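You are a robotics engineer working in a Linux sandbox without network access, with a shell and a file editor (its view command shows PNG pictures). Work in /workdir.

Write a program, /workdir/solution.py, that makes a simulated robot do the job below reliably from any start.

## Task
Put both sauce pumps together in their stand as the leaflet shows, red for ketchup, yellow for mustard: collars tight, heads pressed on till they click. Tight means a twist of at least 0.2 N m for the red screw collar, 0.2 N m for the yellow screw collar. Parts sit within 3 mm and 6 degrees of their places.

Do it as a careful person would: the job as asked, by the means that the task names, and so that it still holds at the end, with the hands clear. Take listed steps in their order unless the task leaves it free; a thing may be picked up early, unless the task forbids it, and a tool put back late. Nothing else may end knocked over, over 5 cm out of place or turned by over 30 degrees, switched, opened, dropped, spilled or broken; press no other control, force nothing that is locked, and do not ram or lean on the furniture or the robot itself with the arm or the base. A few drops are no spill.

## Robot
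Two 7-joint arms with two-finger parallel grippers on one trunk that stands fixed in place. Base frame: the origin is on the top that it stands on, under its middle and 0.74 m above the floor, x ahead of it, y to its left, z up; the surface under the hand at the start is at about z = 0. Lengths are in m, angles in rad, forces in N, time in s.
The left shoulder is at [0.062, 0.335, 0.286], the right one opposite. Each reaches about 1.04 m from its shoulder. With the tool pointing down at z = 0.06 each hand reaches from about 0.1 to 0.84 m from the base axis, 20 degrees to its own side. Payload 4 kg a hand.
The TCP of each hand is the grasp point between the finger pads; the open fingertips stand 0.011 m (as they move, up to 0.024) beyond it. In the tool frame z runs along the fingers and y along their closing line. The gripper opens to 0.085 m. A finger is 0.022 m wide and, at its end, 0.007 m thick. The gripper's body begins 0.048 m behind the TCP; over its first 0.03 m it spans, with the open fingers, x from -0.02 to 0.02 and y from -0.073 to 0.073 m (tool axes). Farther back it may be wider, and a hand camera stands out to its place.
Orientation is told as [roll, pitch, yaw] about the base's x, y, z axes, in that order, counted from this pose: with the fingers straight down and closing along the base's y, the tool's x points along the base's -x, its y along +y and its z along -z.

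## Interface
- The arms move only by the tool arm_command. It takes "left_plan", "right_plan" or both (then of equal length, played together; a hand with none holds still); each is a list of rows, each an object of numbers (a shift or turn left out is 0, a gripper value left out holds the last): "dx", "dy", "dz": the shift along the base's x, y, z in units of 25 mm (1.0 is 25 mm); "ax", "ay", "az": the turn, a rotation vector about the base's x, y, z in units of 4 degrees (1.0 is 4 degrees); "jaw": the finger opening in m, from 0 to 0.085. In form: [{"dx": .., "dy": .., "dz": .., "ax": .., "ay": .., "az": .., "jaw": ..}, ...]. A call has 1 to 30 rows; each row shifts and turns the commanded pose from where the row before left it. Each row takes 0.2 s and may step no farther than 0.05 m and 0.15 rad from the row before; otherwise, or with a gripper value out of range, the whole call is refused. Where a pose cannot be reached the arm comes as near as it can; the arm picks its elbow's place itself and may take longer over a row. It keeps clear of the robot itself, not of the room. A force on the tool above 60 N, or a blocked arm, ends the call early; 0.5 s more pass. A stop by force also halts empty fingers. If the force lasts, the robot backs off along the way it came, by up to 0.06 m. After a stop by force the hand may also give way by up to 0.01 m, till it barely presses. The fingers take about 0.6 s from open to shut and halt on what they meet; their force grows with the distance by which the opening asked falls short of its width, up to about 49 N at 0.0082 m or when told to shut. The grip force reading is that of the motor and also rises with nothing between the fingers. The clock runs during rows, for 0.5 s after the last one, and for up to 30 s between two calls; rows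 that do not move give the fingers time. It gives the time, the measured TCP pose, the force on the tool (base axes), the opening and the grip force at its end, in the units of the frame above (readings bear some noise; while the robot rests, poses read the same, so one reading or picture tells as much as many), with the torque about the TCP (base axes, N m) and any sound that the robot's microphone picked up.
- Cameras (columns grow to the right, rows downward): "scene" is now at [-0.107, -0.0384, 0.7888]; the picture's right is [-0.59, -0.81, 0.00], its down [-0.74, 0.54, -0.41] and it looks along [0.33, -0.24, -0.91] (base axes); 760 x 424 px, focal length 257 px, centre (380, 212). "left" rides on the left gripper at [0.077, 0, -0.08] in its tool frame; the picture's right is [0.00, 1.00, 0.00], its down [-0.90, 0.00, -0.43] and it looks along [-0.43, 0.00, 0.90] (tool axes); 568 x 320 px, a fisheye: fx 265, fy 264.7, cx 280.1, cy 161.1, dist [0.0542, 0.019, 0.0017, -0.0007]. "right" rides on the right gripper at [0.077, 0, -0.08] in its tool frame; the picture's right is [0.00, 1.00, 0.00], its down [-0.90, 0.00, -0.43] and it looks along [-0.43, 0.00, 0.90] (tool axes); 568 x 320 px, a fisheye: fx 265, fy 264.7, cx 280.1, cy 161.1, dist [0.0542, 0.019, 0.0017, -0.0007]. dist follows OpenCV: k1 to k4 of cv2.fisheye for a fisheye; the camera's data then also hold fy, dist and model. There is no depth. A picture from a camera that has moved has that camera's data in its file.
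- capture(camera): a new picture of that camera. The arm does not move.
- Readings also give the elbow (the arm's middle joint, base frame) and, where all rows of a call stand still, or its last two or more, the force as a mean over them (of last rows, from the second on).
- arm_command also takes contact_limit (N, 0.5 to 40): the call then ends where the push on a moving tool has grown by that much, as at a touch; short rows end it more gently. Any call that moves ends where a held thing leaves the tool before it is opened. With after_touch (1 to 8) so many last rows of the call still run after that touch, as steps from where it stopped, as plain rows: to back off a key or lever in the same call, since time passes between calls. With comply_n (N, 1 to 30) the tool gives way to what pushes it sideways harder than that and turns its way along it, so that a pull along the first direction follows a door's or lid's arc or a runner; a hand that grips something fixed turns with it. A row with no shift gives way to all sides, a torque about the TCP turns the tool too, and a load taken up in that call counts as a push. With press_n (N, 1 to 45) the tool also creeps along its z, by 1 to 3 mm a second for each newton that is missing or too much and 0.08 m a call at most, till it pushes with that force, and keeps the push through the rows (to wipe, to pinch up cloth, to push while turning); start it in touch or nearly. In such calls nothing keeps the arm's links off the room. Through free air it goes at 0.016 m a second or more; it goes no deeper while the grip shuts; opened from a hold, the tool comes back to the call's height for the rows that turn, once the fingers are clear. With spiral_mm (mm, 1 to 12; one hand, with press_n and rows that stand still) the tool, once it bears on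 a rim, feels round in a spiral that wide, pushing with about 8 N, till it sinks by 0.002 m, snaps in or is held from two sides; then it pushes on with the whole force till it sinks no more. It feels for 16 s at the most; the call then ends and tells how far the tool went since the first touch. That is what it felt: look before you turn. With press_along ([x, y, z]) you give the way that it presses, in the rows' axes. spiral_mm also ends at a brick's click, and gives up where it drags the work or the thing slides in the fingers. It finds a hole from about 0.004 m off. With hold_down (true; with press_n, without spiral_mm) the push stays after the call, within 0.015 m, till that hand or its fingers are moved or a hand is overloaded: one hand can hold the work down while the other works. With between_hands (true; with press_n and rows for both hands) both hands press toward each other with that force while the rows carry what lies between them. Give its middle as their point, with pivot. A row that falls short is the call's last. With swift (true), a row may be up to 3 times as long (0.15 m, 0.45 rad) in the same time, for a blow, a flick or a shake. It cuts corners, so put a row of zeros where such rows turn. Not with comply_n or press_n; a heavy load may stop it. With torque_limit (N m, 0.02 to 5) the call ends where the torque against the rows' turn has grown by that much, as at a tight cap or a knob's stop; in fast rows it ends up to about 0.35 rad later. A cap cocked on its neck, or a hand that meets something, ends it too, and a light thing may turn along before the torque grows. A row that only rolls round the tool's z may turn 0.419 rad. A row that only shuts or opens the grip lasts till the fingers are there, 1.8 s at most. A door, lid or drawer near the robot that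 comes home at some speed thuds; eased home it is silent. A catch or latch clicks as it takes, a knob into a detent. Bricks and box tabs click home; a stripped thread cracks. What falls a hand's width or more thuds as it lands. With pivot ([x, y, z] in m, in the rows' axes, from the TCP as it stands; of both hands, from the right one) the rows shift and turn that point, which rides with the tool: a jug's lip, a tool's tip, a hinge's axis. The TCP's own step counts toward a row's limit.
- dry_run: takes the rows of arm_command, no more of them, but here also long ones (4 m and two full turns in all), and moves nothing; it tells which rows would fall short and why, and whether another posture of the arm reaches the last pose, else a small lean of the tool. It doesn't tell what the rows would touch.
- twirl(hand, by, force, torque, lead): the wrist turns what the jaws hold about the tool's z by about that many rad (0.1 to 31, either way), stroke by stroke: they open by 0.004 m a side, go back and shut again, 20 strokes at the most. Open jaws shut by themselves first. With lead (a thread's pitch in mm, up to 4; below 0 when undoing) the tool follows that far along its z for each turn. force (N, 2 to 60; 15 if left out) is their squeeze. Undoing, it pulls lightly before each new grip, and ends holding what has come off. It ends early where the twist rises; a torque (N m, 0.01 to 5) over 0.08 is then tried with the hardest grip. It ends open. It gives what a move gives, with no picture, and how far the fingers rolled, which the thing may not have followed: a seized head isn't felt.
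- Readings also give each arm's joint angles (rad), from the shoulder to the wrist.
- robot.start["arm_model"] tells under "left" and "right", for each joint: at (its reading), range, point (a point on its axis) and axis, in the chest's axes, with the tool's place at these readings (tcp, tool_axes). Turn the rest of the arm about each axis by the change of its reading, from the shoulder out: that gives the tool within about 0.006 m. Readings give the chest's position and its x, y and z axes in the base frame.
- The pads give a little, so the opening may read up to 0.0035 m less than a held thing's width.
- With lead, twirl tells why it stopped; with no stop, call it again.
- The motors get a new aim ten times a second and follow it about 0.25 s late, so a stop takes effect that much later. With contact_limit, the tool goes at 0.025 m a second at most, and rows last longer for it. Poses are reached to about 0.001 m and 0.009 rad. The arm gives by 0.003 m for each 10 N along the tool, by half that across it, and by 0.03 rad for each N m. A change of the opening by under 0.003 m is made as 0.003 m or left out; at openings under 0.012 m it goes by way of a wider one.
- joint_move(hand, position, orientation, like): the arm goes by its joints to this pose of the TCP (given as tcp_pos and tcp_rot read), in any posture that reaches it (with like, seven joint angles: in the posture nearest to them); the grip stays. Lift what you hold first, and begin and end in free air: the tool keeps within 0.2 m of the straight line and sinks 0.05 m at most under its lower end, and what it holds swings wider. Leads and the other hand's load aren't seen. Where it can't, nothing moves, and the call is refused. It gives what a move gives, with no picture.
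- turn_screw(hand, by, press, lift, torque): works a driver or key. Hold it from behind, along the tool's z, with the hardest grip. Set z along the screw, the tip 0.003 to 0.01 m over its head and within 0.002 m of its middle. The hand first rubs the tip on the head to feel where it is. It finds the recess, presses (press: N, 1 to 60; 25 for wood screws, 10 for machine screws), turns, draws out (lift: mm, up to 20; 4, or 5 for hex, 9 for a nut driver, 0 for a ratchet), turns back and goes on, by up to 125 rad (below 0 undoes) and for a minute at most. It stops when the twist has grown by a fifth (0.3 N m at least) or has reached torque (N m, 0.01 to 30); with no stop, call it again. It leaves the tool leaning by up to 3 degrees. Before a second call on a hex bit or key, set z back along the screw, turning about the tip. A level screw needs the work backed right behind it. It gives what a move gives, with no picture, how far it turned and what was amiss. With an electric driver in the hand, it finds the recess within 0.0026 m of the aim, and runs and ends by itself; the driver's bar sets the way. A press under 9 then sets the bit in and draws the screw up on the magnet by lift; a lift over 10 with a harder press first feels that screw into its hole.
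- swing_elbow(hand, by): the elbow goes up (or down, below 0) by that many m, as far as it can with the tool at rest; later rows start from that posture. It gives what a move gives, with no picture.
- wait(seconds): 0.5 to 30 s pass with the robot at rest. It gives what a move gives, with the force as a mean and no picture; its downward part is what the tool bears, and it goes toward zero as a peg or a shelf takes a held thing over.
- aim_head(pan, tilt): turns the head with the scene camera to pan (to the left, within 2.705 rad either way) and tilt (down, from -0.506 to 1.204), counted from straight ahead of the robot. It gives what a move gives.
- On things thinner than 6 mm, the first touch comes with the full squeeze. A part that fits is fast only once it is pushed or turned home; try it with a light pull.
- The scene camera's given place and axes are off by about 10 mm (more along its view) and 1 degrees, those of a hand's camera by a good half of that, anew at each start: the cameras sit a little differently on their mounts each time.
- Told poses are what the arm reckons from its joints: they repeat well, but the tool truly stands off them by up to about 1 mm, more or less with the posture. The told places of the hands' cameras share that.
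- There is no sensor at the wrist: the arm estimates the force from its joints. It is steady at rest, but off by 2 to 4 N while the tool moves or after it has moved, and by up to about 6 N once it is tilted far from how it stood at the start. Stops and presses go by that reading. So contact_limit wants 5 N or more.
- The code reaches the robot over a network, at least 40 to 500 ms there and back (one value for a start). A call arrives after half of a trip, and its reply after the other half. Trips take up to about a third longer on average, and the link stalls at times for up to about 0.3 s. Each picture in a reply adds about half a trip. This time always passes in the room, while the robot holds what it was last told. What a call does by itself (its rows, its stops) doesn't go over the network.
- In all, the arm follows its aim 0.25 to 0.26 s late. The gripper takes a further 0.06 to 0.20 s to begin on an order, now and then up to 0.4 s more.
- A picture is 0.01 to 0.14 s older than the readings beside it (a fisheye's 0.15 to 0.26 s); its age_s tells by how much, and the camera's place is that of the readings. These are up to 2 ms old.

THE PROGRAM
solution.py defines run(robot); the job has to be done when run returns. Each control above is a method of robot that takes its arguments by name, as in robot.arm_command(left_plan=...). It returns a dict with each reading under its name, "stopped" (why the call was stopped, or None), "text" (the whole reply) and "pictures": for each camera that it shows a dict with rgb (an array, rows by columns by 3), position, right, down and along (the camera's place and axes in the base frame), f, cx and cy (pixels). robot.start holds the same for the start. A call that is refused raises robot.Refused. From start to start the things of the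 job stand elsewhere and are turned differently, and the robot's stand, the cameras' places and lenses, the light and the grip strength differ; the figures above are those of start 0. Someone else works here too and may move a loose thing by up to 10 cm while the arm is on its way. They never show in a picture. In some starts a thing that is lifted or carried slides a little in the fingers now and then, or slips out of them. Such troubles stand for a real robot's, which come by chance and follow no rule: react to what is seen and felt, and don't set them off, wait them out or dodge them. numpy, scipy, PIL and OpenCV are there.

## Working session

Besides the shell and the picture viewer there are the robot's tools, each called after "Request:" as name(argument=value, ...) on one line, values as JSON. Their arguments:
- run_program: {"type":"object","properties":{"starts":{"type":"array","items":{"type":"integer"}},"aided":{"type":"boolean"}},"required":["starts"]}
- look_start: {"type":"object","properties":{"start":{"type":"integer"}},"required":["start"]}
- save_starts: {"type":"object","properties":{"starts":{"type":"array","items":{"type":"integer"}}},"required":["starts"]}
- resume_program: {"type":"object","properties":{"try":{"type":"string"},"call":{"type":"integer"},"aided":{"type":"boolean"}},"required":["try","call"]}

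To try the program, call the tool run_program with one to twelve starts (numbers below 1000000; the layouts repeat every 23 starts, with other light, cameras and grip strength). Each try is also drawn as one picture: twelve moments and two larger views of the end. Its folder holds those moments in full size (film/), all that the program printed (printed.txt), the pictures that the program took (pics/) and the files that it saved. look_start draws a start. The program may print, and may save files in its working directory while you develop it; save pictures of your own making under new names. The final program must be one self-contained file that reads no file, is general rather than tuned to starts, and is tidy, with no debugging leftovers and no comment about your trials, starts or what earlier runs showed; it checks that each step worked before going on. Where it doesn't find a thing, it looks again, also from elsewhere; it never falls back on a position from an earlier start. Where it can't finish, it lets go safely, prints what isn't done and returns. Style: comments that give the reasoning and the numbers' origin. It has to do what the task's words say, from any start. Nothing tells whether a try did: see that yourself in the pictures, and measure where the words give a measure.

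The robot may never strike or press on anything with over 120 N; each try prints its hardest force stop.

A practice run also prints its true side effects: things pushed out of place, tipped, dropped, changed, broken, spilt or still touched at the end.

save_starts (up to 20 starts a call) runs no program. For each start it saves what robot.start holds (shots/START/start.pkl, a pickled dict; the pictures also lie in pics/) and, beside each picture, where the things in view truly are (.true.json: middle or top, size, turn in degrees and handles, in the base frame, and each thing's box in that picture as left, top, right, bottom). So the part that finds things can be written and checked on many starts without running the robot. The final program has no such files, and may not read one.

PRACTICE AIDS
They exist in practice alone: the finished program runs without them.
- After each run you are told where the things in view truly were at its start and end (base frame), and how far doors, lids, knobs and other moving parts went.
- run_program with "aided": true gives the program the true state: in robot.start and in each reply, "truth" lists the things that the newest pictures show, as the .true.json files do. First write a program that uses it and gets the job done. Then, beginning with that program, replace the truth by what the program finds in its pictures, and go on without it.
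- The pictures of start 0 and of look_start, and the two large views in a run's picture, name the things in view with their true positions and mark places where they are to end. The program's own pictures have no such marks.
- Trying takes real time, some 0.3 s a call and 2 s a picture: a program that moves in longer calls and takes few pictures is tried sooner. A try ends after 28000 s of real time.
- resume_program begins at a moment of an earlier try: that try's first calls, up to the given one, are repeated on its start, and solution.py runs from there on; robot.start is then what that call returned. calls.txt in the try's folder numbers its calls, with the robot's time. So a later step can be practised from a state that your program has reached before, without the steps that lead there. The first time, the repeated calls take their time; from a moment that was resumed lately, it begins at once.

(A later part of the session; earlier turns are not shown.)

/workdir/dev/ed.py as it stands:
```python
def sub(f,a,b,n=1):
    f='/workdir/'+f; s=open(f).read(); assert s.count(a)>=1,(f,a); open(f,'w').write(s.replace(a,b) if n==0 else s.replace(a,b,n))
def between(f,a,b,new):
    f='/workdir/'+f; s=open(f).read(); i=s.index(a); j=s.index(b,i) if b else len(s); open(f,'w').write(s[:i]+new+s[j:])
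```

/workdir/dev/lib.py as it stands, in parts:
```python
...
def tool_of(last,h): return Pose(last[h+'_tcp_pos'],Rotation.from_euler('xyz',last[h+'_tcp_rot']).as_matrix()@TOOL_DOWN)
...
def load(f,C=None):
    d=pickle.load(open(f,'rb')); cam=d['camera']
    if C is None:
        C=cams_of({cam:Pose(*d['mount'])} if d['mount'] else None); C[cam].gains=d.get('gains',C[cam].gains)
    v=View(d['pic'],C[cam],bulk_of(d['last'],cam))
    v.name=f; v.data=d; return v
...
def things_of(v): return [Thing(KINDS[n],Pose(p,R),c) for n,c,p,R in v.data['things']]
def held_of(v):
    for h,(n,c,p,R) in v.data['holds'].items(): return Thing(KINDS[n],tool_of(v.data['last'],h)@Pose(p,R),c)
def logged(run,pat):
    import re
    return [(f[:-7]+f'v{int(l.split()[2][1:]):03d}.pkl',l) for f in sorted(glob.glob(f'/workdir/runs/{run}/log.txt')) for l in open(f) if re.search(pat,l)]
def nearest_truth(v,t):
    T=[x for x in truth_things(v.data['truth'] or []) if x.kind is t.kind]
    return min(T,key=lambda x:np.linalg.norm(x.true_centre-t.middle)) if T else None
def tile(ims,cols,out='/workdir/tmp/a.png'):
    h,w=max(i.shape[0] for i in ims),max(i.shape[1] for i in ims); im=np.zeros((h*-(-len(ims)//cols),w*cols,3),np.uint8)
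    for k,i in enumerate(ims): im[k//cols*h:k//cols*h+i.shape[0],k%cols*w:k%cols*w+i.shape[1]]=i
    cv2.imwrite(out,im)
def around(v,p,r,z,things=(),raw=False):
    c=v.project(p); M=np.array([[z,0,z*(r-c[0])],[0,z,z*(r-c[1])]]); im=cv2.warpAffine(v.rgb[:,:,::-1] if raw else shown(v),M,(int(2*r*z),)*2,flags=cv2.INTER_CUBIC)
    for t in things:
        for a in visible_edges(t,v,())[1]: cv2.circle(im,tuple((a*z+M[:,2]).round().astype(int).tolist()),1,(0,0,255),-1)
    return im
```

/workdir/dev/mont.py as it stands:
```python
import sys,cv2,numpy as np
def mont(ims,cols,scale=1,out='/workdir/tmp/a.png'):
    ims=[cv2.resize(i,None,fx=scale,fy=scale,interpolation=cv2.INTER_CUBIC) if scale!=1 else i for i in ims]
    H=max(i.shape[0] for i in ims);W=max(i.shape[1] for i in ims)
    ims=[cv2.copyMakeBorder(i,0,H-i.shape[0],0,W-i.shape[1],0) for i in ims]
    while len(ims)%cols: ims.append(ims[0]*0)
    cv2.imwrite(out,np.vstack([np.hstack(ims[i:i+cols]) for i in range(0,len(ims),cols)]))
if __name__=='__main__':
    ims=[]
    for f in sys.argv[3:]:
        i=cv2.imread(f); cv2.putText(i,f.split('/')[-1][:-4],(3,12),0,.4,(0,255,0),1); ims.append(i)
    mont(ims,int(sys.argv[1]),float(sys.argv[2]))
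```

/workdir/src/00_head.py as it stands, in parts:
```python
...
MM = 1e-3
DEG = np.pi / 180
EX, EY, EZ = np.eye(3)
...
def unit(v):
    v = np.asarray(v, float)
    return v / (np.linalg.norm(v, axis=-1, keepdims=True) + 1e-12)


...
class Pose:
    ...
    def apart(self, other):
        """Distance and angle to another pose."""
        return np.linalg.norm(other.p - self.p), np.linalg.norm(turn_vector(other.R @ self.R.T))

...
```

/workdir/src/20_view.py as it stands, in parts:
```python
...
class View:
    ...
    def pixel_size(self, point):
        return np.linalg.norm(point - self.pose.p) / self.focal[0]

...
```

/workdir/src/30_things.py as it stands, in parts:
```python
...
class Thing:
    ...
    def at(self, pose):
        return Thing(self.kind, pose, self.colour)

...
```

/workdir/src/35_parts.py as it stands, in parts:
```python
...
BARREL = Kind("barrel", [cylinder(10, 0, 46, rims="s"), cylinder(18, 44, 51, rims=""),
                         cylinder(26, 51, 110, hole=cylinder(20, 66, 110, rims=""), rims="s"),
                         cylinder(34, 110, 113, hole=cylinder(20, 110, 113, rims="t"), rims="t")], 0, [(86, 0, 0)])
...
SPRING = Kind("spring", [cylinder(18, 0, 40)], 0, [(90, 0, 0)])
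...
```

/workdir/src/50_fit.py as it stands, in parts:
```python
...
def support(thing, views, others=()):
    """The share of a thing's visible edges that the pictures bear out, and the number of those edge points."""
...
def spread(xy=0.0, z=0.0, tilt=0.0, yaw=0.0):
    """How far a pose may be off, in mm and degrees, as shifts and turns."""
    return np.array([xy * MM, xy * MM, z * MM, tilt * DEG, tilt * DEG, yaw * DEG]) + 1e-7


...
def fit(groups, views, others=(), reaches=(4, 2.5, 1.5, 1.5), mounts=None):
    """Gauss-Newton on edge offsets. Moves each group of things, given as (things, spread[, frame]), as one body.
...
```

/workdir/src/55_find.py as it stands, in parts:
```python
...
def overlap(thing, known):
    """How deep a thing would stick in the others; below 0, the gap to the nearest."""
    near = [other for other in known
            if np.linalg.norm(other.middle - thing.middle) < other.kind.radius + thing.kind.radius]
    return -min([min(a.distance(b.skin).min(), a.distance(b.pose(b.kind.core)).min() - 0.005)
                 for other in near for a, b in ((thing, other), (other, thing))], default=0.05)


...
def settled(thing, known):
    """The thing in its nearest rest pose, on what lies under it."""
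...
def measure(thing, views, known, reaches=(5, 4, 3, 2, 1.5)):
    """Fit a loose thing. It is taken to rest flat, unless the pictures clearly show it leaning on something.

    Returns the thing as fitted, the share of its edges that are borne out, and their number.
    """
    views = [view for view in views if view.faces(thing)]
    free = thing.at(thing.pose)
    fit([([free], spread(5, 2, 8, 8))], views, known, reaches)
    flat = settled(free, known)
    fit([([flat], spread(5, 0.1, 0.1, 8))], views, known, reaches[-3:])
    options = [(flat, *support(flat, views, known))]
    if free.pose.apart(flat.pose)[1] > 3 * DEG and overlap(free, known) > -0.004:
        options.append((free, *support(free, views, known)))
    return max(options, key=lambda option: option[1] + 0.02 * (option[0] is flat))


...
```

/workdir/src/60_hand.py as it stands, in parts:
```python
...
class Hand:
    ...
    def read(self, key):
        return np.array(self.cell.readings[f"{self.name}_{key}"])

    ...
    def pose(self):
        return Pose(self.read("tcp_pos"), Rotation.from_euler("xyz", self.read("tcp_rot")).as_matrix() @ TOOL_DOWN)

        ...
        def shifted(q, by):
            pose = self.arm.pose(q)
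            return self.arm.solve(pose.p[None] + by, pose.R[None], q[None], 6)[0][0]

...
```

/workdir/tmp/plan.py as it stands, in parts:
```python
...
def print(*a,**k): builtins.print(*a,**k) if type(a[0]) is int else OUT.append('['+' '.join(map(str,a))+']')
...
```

View /workdir/tmp/a.png

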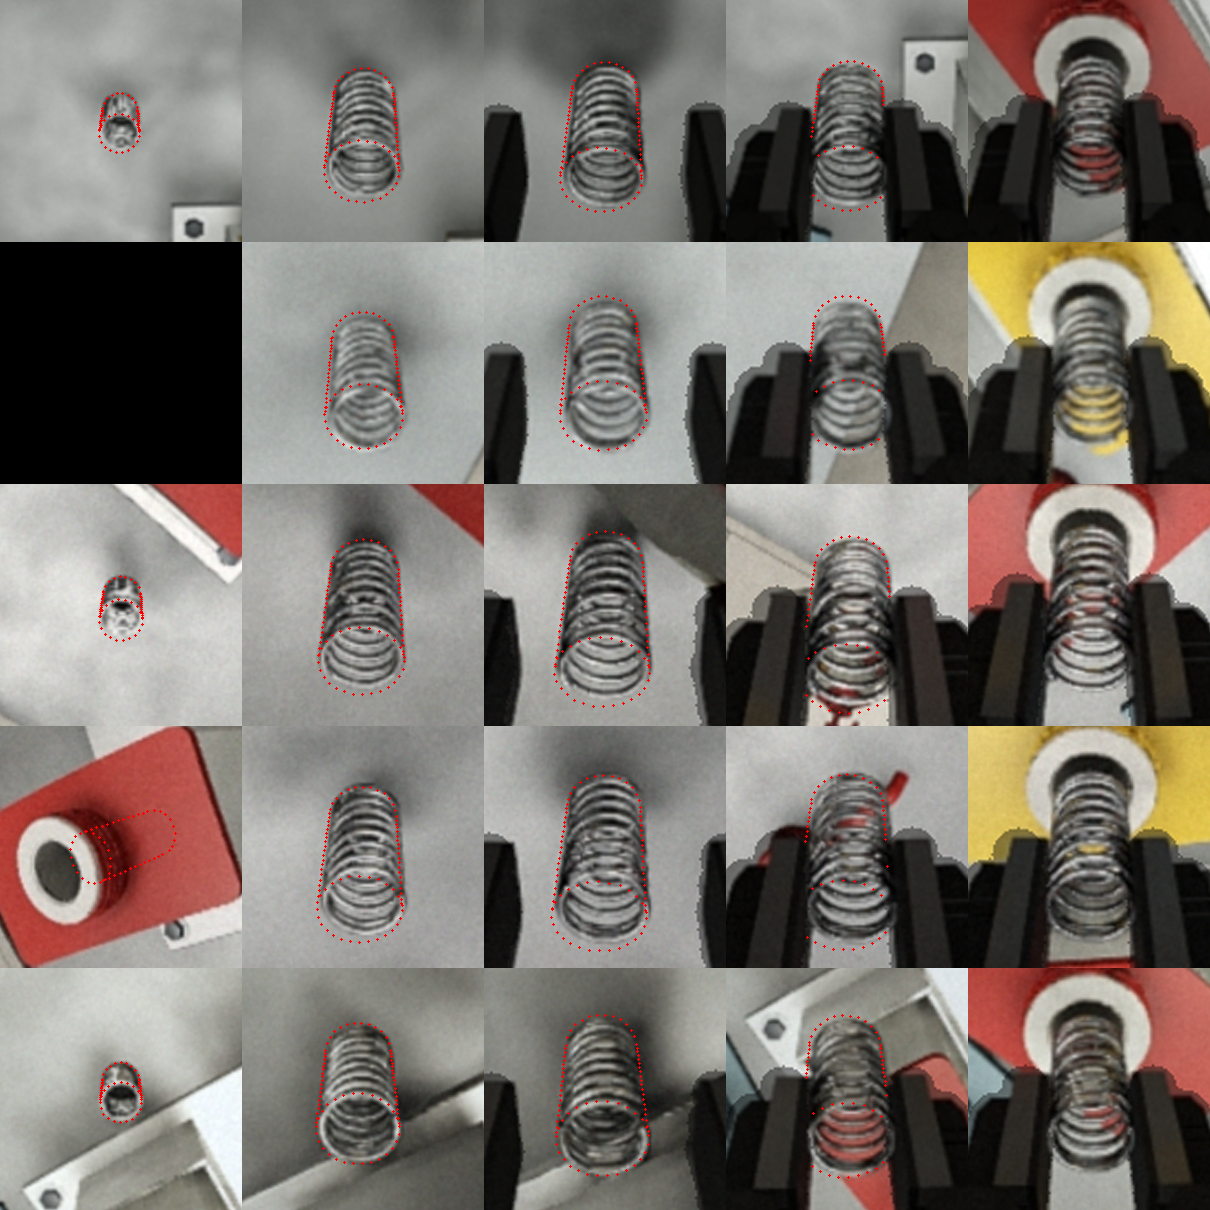

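```bash
cd /workdir && cat > tmp/spr.py <<'E'
exec(open('dev/lib.py').read())
items=[]
for f,l in logged('017_*','review spring|load .*'):
    v=load(f); t=held_of(v)
    if ' load ' in l and (not t or t.kind is not SPRING): continue
    th=things_of(v); t=t or min((x for x in th if x.kind is SPRING),key=lambda x:np.linalg.norm(x.middle-v.pose.p))
    T=nearest_truth(v,t)
    if T and T.true_tilt<3 and np.linalg.norm(T.middle-t.middle)<.01: items.append((v,T,[x for x in th if np.linalg.norm(x.middle-T.middle)>.01],bool(held_of(v))))
def glit(v,w,n,sat):
    wide,narrow=(cv2.getStructuringElement(cv2.MORPH_ELLIPSE,(s,s)) for s in (w,n))
    swing=cv2.morphologyEx(v.grey,cv2.MORPH_CLOSE,wide)-cv2.morphologyEx(v.grey,cv2.MORPH_OPEN,wide)
    swing=cv2.morphologyEx(swing,cv2.MORPH_OPEN,narrow) if n>1 else swing
    return np.dstack([cv2.GaussianBlur(100*np.tanh(swing/sat),(0,0),.8)]*3)
ve=visible_edges
def run(name,k,n,sat,outline):
    global visible_edges
    def ve2(t,v,o):
        r=ve(t,v,o)
        return [a[r[4]==0] for a in r] if outline and t.colour=='wire' else r
    visible_edges=ve2
    E={0:[],1:[],2:[]}
    for v,T,oth,held in items:
        ps=v.pixel_size(T.middle); w=7 if k==0 else max(7,int(k*MM/ps)|1)
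        v.__dict__['glitter']=glit(v,w,n(w),sat)
        tool=tool_of(v.data['last'],v.camera.name)
        for d in (-1.5,1.5):
            t=T.at(T.pose.shifted(d*MM*unit(tool.R[:,0]*[1,1,0]))); fit([([t],spread(5,.1,.1,8))],[v],oth,(5,4,3,2,1.5))
            E[2 if held else int(ps<.0008)].append([*((t.middle-T.middle)@tool.R[:,:2]/MM),support(t,[v],oth)[0]])
    print(f'{name:14}',*[f'{len(e)}: {np.mean(e,0)[:2].round(1)} sd{np.std(e,0)[:2].round(1)} s{np.mean(e,0)[2]:.2f}/{np.min(e,0)[2]:.2f} |' for e in E.values()],flush=True)
run('now',0,lambda w:5,25,False)
run('outline',0,lambda w:5,25,True)
for k in (4,6):
    run(f'k{k} open',k,lambda w:w-2,25,True); run(f'k{k} open5',k,lambda w:5,25,True); run(f'k{k} noopen',k,lambda w:1,25,True); run(f'k{k} o5 sat40',k,lambda w:5,40,True)
E
python3 tmp/spr.py
```

```text
now            20: [1.  0.3] sd[1.4 0.5] s0.46/0.00 | 40: [0.5 0.5] sd[1.2 0.4] s0.65/0.43 | 42: [-0.3  0.4] sd[1.4 0.4] s0.48/0.32 |
outline        20: [1.2 0.2] sd[1.3 0.4] s0.51/0.00 | 40: [0.5 0.5] sd[1.3 0.4] s0.73/0.50 | 42: [-0.2  0.3] sd[1.4 0.4] s0.52/0.35 |
k4 open        20: [1.2 0.2] sd[1.3 0.4] s0.51/0.00 | 40: [0.6 0.4] sd[1.3 0.4] s0.75/0.52 | 42: [-0.2  0.3] sd[1.3 0.4] s0.52/0.19 |
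k4 open5       20: [1.2 0.2] sd[1.3 0.4] s0.51/0.00 | 40: [0.6 0.4] sd[1.3 0.4] s0.75/0.53 | 42: [-0.2  0.3] sd[1.3 0.4] s0.51/0.21 |
k4 noopen      20: [1.1 0.2] sd[1.1 0.5] s0.55/0.00 | 40: [0.5 0.4] sd[1.1 0.4] s0.79/0.56 | 42: [-0.2  0.3] sd[1.3 0.4] s0.50/0.26 |
k4 o5 sat40    20: [1.1 0.2] sd[1.3 0.3] s0.50/0.00 | 40: [0.3 0.5] sd[1.4 0.4] s0.71/0.53 | 42: [-0.1  0.3] sd[1.4 0.4] s0.50/0.23 |
k6 open        20: [1.2 0.2] sd[1.3 0.4] s0.51/0.00 | 40: [1.3 0.5] sd[1.2 0.4] s0.79/0.54 | 42: [0.3 0.3] sd[1.5 0.4] s0.45/0.21 |
k6 open5       20: [1.2 0.2] sd[1.3 0.4] s0.51/0.00 | 40: [1.2 0.5] sd[1.2 0.4] s0.79/0.51 | 42: [0.3 0.3] sd[1.6 0.5] s0.40/0.14 |
k6 noopen      20: [1.1 0.2] sd[1.1 0.5] s0.55/0.00 | 40: [1.1 0.5] sd[1.1 0.4] s0.79/0.48 | 42: [0.2 0.3] sd[1.8 0.5] s0.39/0.12 |
k6 o5 sat40    20: [1.1 0.2] sd[1.3 0.3] s0.50/0.00 | 40: [0.9 0.5] sd[1.4 0.4] s0.78/0.57 | 42: [0.2 0.3] sd[1.6 0.4] s0.43/0.16 |
```

```bash
cd /workdir && cat > tmp/spr2.py <<'E'
src=open('tmp/spr.py').read(); exec(src[:src.index('ve=visible_edges')])
def energy(v,sat,blur,close=0):
    g=np.hypot(cv2.Sobel(v.grey,-1,1,0,scale=1/8),cv2.Sobel(v.grey,-1,0,1,scale=1/8))
    if close: g=cv2.morphologyEx(g,cv2.MORPH_CLOSE,cv2.getStructuringElement(cv2.MORPH_ELLIPSE,(close,close)))
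    return cv2.GaussianBlur(100*np.tanh(g/sat),(0,0),blur)
ims=[]; cl=[it for it in items if it[0].pixel_size(it[1].middle)<.0008][1::6]
for mode in range(3):
  for v,T,oth,held in cl:
    g=[v.rgb[...,1],glit(v,9,1,25)[...,0]*2.5,energy(v,8,.8,5)*2.5][mode]; u=copy.copy(v); u.rgb=np.dstack([g.clip(0,255).astype(np.uint8)]*3)
    ims.append(around(u,T.middle,45,1.9,[T],True))
tile(ims,len(cl))
E
python3 tmp/spr2.py
```

```text
(no output)
```

View /workdir/tmp/a.png

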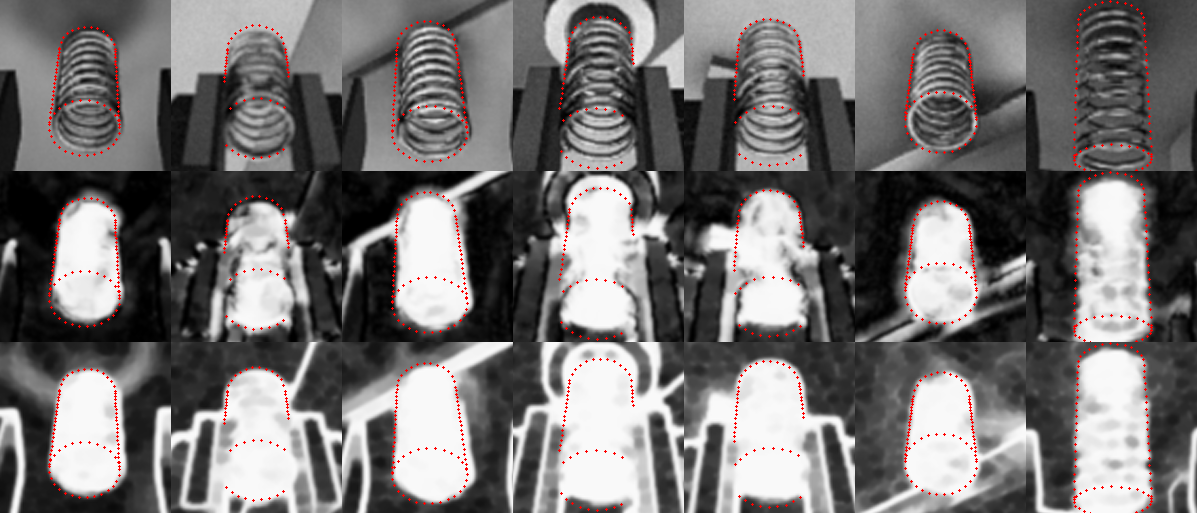

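```bash
cd /workdir && cat > tmp/spr3.py <<'E'
src=open('tmp/spr2.py').read(); exec(src[:src.index('ims=[]')])
ve=visible_edges
def ve2(t,v,o):
    r=ve(t,v,o); return [a[r[4]==0] for a in r] if t.colour=='wire' else r
visible_edges=ve2
def run(name,img):
    E={0:[],1:[],2:[]}
    for v,T,oth,held in items:
        ps=v.pixel_size(T.middle); v.__dict__['glitter']=img(v)
        tool=tool_of(v.data['last'],v.camera.name); e=[]
        for d in (-2,2):
            t=T.at(T.pose.shifted(d*MM*unit(tool.R[:,0]*[1,1,0]))); fit([([t],spread(5,.1,.1,8))],[v],oth,(5,4,3,2,1.5))
            e.append([*((t.middle-T.middle)@tool.R[:,:2]/MM),support(t,[v],oth)[0]])
        E[2 if held else int(ps<.0008)].append([*np.mean(e,0),e[1][0]-e[0][0]])
    print(f'{name:14}',*[f'{np.mean(e,0)[:2].round(1)} sd{np.std(e,0)[:2].round(1)} s{np.mean(e,0)[2]:.2f}/{np.min(e,0)[2]:.2f} split{np.mean(e,0)[3]:.1f} |' for e in E.values()],flush=True)
    return E
def en(sat,blur,close,er=0,op=0):
    def f(v):
        g=energy(v,sat,blur,close)
        if op: g=cv2.morphologyEx(g,cv2.MORPH_OPEN,cv2.getStructuringElement(cv2.MORPH_ELLIPSE,(op,op)))
        if er: g=cv2.erode(g,cv2.getStructuringElement(cv2.MORPH_ELLIPSE,(er,er)))
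        return np.dstack([g]*3)
    return f
run('glit',lambda v:glit(v,7,5,25))
for sat in (8,14,25):
    run(f'en{sat}',en(sat,.8,5)); run(f'en{sat} er3',en(sat,.8,5,3)); E=run(f'en{sat} op7',en(sat,.8,5,0,7))
print(np.array(E[1])[:,0].round(1))
E
python3 tmp/spr3.py
```

```text
glit           [1.1 0.3] sd[1.  0.4] s0.51/0.00 split1.9 | [0.5 0.5] sd[0.8 0.4] s0.72/0.52 split2.0 | [0.1 0.3] sd[0.9 0.3] s0.51/0.42 split2.4 |
en8            [1.2 0.1] sd[1.2 0.9] s0.41/0.00 split1.1 | [ 1. -0.] sd[1.  0.3] s0.60/0.41 split1.1 | [0.7 0.4] sd[1.2 0.6] s0.40/0.19 split1.6 |
en8 er3        [1.1 0.1] sd[1.2 0.5] s0.61/0.00 split1.1 | [1.  0.4] sd[1.3 0.3] s0.78/0.61 split1.0 | [0.4 0.5] sd[1.1 0.5] s0.42/0.19 split1.5 |
en8 op7        [1.2 0.1] sd[1.2 0.9] s0.41/0.00 split1.1 | [ 0.9 -0. ] sd[1.  0.3] s0.60/0.42 split1.1 | [0.7 0.4] sd[1.1 0.6] s0.41/0.21 split1.6 |
en14           [1.1 0.4] sd[1.2 0.7] s0.48/0.00 split1.1 | [0.7 0.1] sd[1.2 0.3] s0.64/0.53 split0.9 | [0.5 0.4] sd[0.9 0.6] s0.44/0.30 split1.3 |
en14 er3       [1.1 0.1] sd[1.1 0.5] s0.61/0.00 split1.2 | [0.8 0.5] sd[1.4 0.3] s0.77/0.60 split1.2 | [0.3 0.5] sd[1.  0.4] s0.46/0.28 split1.6 |
en14 op7       [1.2 0.2] sd[1.2 0.8] s0.48/0.00 split1.0 | [0.6 0. ] sd[1.1 0.3] s0.63/0.43 split0.7 | [0.6 0.4] sd[0.9 0.6] s0.45/0.27 split1.4 |
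en25           [1.  0.3] sd[1.1 0.6] s0.50/0.00 split1.2 | [0.7 0.2] sd[1.3 0.3] s0.66/0.55 split0.9 | [0.5 0.4] sd[0.7 0.5] s0.47/0.30 split1.2 |
en25 er3       [1.  0.1] sd[1.1 0.4] s0.57/0.00 split1.3 | [0.7 0.5] sd[1.5 0.3] s0.74/0.51 split1.5 | [0.4 0.4] sd[1.  0.4] s0.47/0.26 split1.7 |
en25 op7       [1.1 0.3] sd[1.1 0.6] s0.51/0.00 split1.2 | [0.6 0.1] sd[1.2 0.3] s0.61/0.47 split0.9 | [0.6 0.3] sd[0.8 0.5] s0.45/0.26 split1.4 |
[ 1.5  1.  -0.3 -0.2  0.5  0.2  0.3  0.3  2.5  2.8  1.8  1.5 -0.1  1.4  1.5  0.8  0.1 -0.6 -1.4 -2.2]
```

```bash
cd /workdir && cat > tmp/errs.py <<'E'
exec(open('dev/lib.py').read())
import re,collections
D=collections.defaultdict(list)
for f,l in logged(sys.argv[1],'  review .*err'):
    d=pickle.load(open(f,'rb')); tool=tool_of(d['last'],d['camera']); e=np.array(re.search(r'err\[(.*?)\]',l).group(1).split(),float)
    k=l.split(' True')[0].split(' False')[0].split()[-1]
    if 'True' in l and np.abs(e).max()<6: D[f.split('start')[1][:-9]+d['camera'][0],k].append((e@tool.R[:,:2]))
for s in sorted({k[0] for k in D}):
    print(s,*[f'{k[:4]}:'+','.join(f'{a[0]:.1f}' for a in v[:6]) for (ss,k),v in D.items() if ss==s],'| y',np.mean([a[1] for (ss,k),v in D.items() if ss==s for a in v]).round(1))
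E
python3 tmp/errs.py '017_*'
```

```text
72l barr:0.1,-0.2,-0.8,1.0,0.4,-0.2 jar:0.1,-0.1,-0.6,-0.0,-0.7,-0.6 lid:0.9,0.4,0.4 spri:2.6,2.8,2.5 coll:0.0,-0.2,-0.3 head:0.8,0.9,0.9 | y 0.7
72r lid:-0.8,-1.1,-1.1 barr:0.2,-0.3,-0.3 ball:0.0,-0.2,-0.5,2.3,0.2,-1.1 spri:3.3,0.9,0.2 plun:-0.8,-1.2,-0.8,-1.9,-0.2,-0.7 | y 0.6
73r jar:-0.6,-1.2,-0.9,-0.7,-1.4,-2.0 lid:0.2,0.4,0.3,-0.7,-0.8,-1.0 barr:0.2,-0.0,-0.2,-0.3,-0.5,-0.5 ball:-0.3,-0.4,-0.3,0.3,-0.3,-0.3 spri:0.9,1.1,1.3,0.2,0.4,0.3 plun:-1.0,-0.6,-0.8,-0.6,-0.6,-0.2 coll:-0.6,-0.6,-0.6 head:0.7,0.8,1.0 | y 1.1
76l barr:0.4,0.1,0.1 jar:0.8,0.3,0.1 head:0.6,0.4,0.5 | y 0.2
76r jar:1.3,0.8,1.1 lid:0.7,-0.5,-0.6,-0.7,0.3,0.2 barr:0.5,-0.8,-1.3,0.2,-0.0,0.1 ball:1.2,0.8,0.6,1.8,2.1,2.1 spri:1.4,1.6,3.1,3.0,2.2,2.0 plun:0.7,1.1,1.2,0.8,1.3,1.4 coll:0.5,0.5,0.3,-0.9,-1.4,-1.3 head:-0.8,-1.1,-1.1 | y 0.3
80r jar:-0.2,-0.9,-1.2,1.0,0.4,-0.0 lid:1.2,0.5,0.1,-0.3,-0.6,-0.6 barr:1.0,-0.4,-0.4,1.1,0.3,0.3 ball:-0.3,-0.6,-0.6,-0.4,-1.1,-1.1 spri:2.2,0.5,-0.2,2.6,2.4,0.8 plun:0.7,0.7,0.7,0.5,0.7,0.4 coll:-0.1,-0.5,-0.7,-0.1,-0.6,-0.8 head:0.4,0.5,0.4,0.4,0.9,0.9 | y 0.3
86l jar:-0.6,-0.6,-0.8 | y 0.5
86r jar:-0.5,-0.8,-0.7 lid:-0.3,-0.5,-0.3,0.5,-0.0,-0.4 barr:0.2,-0.6,-0.6,0.7,-0.1,-0.1 ball:0.0,-0.3,-0.3,0.4,-0.0,0.0 spri:-0.8,-0.4,-0.2,-0.8,-1.5,-3.3 plun:-0.4,-0.1,-0.2,-0.2,0.1,-0.1 coll:-0.1,-0.4,-0.1,-0.1,-0.3,-0.4 head:0.6,0.3,-0.0,0.0,0.4,0.4 | y 0.4
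```

```bash
cd /workdir && cat > tmp/spr4.py <<'E'
src=open('tmp/spr3.py').read(); exec(src[:src.index("def run(")]); exec(src[src.index('def en('):src.index("run('glit'")])
seqs=[]
L=logged('017_*','review spring')
for i in range(0,len(L),3):
    vs=[load(f) for f,_ in L[i:i+3]]; th=things_of(vs[0]); t=min((x for x in th if x.kind is SPRING),key=lambda x:np.linalg.norm(x.middle-vs[2].pose.p))
    seqs.append((vs,t,nearest_truth(vs[2],t),[x for x in th if x is not t]))
def run(name,img,reaches=(5,4,3,2,1.5),joint=False):
    out=[]
    for vs,t0,T,oth in seqs:
        t=t0.at(t0.pose); X=tool_of(vs[2].data['last'],vs[2].camera.name).R[:,0]; e=[(t.middle-T.middle)@X/MM]
        for k,v in enumerate(vs):
            v.__dict__['glitter']=img(v); t=measure(t,vs[:k+1] if joint else [v],oth,reaches)[0]; e.append((t.middle-T.middle)@X/MM)
        out.append(e)
    out=np.array(out); print(f'{name:18}','rms',np.sqrt((out**2).mean(0)).round(1),'last',out[:,3].round(1),flush=True)
G=lambda v:glit(v,7,5,25)
for r in ((5,4,3,2,1.5),(10,8,6,4,3,3)):
    run('glit',G,r); run('glit joint',G,r,True)
    for sat in (14,25): run(f'en{sat} op7',en(sat,.8,5,0,7),r); run(f'en{sat} joint',en(sat,.8,5,0,7),r,True)
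E
python3 tmp/spr4.py
```

```text
Traceback (most recent call last):
  File "/workdir/tmp/spr4.py", line 1, in <module>
    src=open('tmp/spr3.py').read(); exec(src[:src.index("def run(")]); exec(src[src.index('def en('):src.index("run('glit'")])
                                                                                ~~~~~~~~~^^^^^^^^^^^
ValueError: substring not found
```

```bash
cd /workdir && sed -i '1s/.*/S3=open("tmp\/spr3.py").read(); exec(S3[:S3.index("def run(")]); exec(S3[S3.index("def en("):S3.index("run(\x27glit\x27")])/' tmp/spr4.py && python3 tmp/spr4.py
```

```text
glit               rms [0.6 2.  1.6 1.8] last [ 2.4  0.1  1.3  0.7  3.   1.8  0.4  0.9 -0.3 -3.2]
glit joint         rms [0.6 2.  1.7 1.6] last [ 2.5  0.5  1.2  1.3  1.3  2.   1.1  2.1 -1.3 -1.8]
en14 op7           rms [0.6 2.1 2.7 2.9] last [ 1.  -0.3  0.9  0.9  2.6  3.   7.8  1.5 -0.4 -2. ]
en14 joint         rms [0.6 2.1 1.9 3.9] last [ 2.   2.6  1.5  0.5  6.1  6.3  6.   5.1  1.  -0.4]
en25 op7           rms [0.6 2.1 2.7 3. ] last [ 1.4 -0.3  2.   1.1  2.9  2.7  7.9  1.6 -0.4 -2.2]
en25 joint         rms [0.6 2.1 1.8 3.9] last [ 2.3  3.   1.7  1.   6.3  4.7  7.2  4.2  0.8 -0.5]
glit               rms [0.6 2.  1.5 1.7] last [ 1.5 -0.   1.3  0.5  2.9  2.2 -1.2  1.1 -0.3 -3.2]
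glit joint         rms [0.6 2.  1.7 1.6] last [ 2.4  0.5  1.2  0.6  1.7  2.2  0.8  2.1 -0.7 -1.9]
en14 op7           rms [0.6 2.1 2.6 3.6] last [ 1.7 -0.2  3.   1.7  2.8  7.9  5.9  1.8 -0.4 -2. ]
en14 joint         rms [0.6 2.1 3.3 5.2] last [ 6.4  3.9  3.1  2.2  7.   7.5  7.9  5.3  0.7 -0.8]
en25 op7           rms [0.6 2.2 2.3 2.6] last [ 2.2 -0.2  3.   1.6  3.   3.5  4.5  1.6 -0.4 -2.2]
en25 joint         rms [0.6 2.2 3.4 4.9] last [ 6.3  4.1  2.8  2.1  5.8  7.6  8.   4.3  0.5 -1. ]
```

```bash
cd /workdir && python3 - <<'E'
exec(open('dev/ed.py').read())
sub('src/55_find.py','''    free = thing.at(thing.pose)
    fit([([free], spread(5, 2, 8, 8))], views, known, reaches)
    flat = settled(free, known)
    fit([([flat], spread(5, 0.1, 0.1, 8))], views, known, reaches[-3:])
    options = [(flat, *support(flat, views, known))]
    if free.pose.apart(flat.pose)[1] > 3 * DEG and overlap(free, known) > -0.004:
        options.append((free, *support(free, views, known)))
    return max(options, key=lambda option: option[1] + 0.02 * (option[0] is flat))
''','''    flat, free = settled(thing, known), thing.at(thing.pose)
    fit([([flat], spread(5, 0.1, 0.1, 8))], views, known, reaches)
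    options = [(flat, *support(flat, views, known))]
    if overlap(free, known) > -0.012:
        fit([([free], spread(5, 2, 8, 8))], views, known, reaches)
        far, angle = free.pose.apart(settled(free, known).pose)
        if (far > 0.005 or angle > 3 * DEG) and overlap(free, known) > -0.004:
            options.append((free, *support(free, views, known)))
    return max(options, key=lambda option: option[1] + 0.02 * (option[0] is flat))
''')
E
python3 tmp/spr4.py; cat tmp/det.py | head -30
```

```text
glit               rms [0.6 1.7 1.8 2. ] last [ 2.5  0.2  1.3  0.5  3.1  2.8  0.8  2.  -0.2 -3.1]
glit joint         rms [0.6 1.7 1.7 1.8] last [ 2.6  0.5  1.   0.1  2.3  2.7  1.2  2.2  0.2 -2.2]
en14 op7           rms [0.6 2.  1.5 1.6] last [ 1.  -0.3 -0.   0.8  2.5  3.1  1.3  1.  -0.4 -2.1]
en14 joint         rms [0.6 2.  1.7 1.7] last [ 1.6  0.2  0.3  0.3  2.6  2.9  2.5  1.4  0.6 -1.1]
en25 op7           rms [0.6 2.  1.5 1.7] last [ 1.3 -0.3  0.5  1.1  2.8  2.8  1.3  1.3 -0.5 -2.3]
en25 joint         rms [0.6 2.  1.7 1.7] last [ 2.   0.3  0.5  0.9  2.7  2.7  2.3  1.5  0.3 -1.3]
glit               rms [0.6 1.9 1.7 1.9] last [ 2.2  0.1  1.   0.5  3.   2.8 -1.1  1.7 -0.9 -3.1]
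glit joint         rms [0.6 1.9 1.7 1.8] last [ 2.5  0.5  1.   0.6  2.3  2.8  0.7  2.1 -0.5 -2.1]
en14 op7           rms [0.6 2.1 1.5 1.7] last [ 1.1 -0.3  0.5  1.7  2.6  3.   1.9  1.2 -0.4 -2.1]
en14 joint         rms [0.6 2.1 1.7 1.8] last [ 1.7  0.   0.6  2.2  2.7  2.9  2.5  1.5  0.4 -1.4]
en25 op7           rms [0.6 2.1 1.6 2. ] last [ 1.9 -0.3  0.2  1.6  2.8  3.1  2.9  1.3 -0.6 -2.4]
en25 joint         rms [0.6 2.1 1.7 1.9] last [ 1.9  0.2  0.5  2.1  2.8  3.   2.5  1.6  0.1 -1.5]
exec(open('dev/lib.py').read())
ST=pickle.load(open('tmp/stands.pkl','rb'))
for L in eval(sys.argv[1]):
    vs=cal_views(L); T=truth_all(L,vs)
    t0=time.time(); known=[MAST]; out=''
    for batch in ([(LEAFLET,None,1)],[(STAND,None,1),(BOARD,'blue',2),(JAR,None,2),(LID,'red',1),(LID,'yellow',1)],[(HEAD,c,1) for c in SAUCES]+[(BARREL,None,2)],[(k,c,1) for k in (COLLAR,PLUNGER) for c in SAUCES],[(SPRING,'wire',2)]):
        ch=Chart(vs,(-.1,-.8),(1.2,.8),known)
        for k,c,n in batch:
            f=identify(ch,Thing(k,None,c),known,n); known+=[t for _,t in f[:n]]
            tr=[t for t in T if t.kind is k and t.colour==c]
            out+=f' {k.name[:3]}'
            for i,(s,x) in enumerate(f[:n+1]):
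                d,t=min([(np.linalg.norm((x.middle-(t.middle if t.true_tilt==0 else t.true_centre))),t) for t in tr]+[(9,None)],key=lambda a:a[0])
                ok=t is None or d>.3 and i<n and k in(BOARD,) or d<.009 and abs(x.pose.tilt/DEG-t.true_tilt)<7 and (k.symmetry==0 or abs((x.pose.yaw-t.pose.yaw+np.pi/k.symmetry)%(2*np.pi/k.symmetry)-np.pi/k.symmetry)<.1)
                out+=f'{"/" if i==n else " "}{s*100:.0f}'+('' if ok==(i<n) else f'!({d*1000:.0f},{x.pose.tilt/DEG:.0f}v{t and t.true_tilt})')
            if len(f)<n: out+=' MISS'
    print(L,out,f'{time.time()-t0:.0f}s',flush=True)
```

```bash
cd /workdir && python3 - <<'E'
exec(open('dev/lib.py').read())
ims=[]
for k in ('ball','spring'):
  for f,l in logged('017_*','inspect '+k):
    v=load(f); b=min((t for t in things_of(v) if t.kind is BARREL),key=lambda t:np.linalg.norm((t.middle-v.pose.p)[:2]))
    ims.append(around(v,b.pose(.113*EZ),30,3.6,[],True))
tile(ims,5)
E
```

```text
(no output)
```

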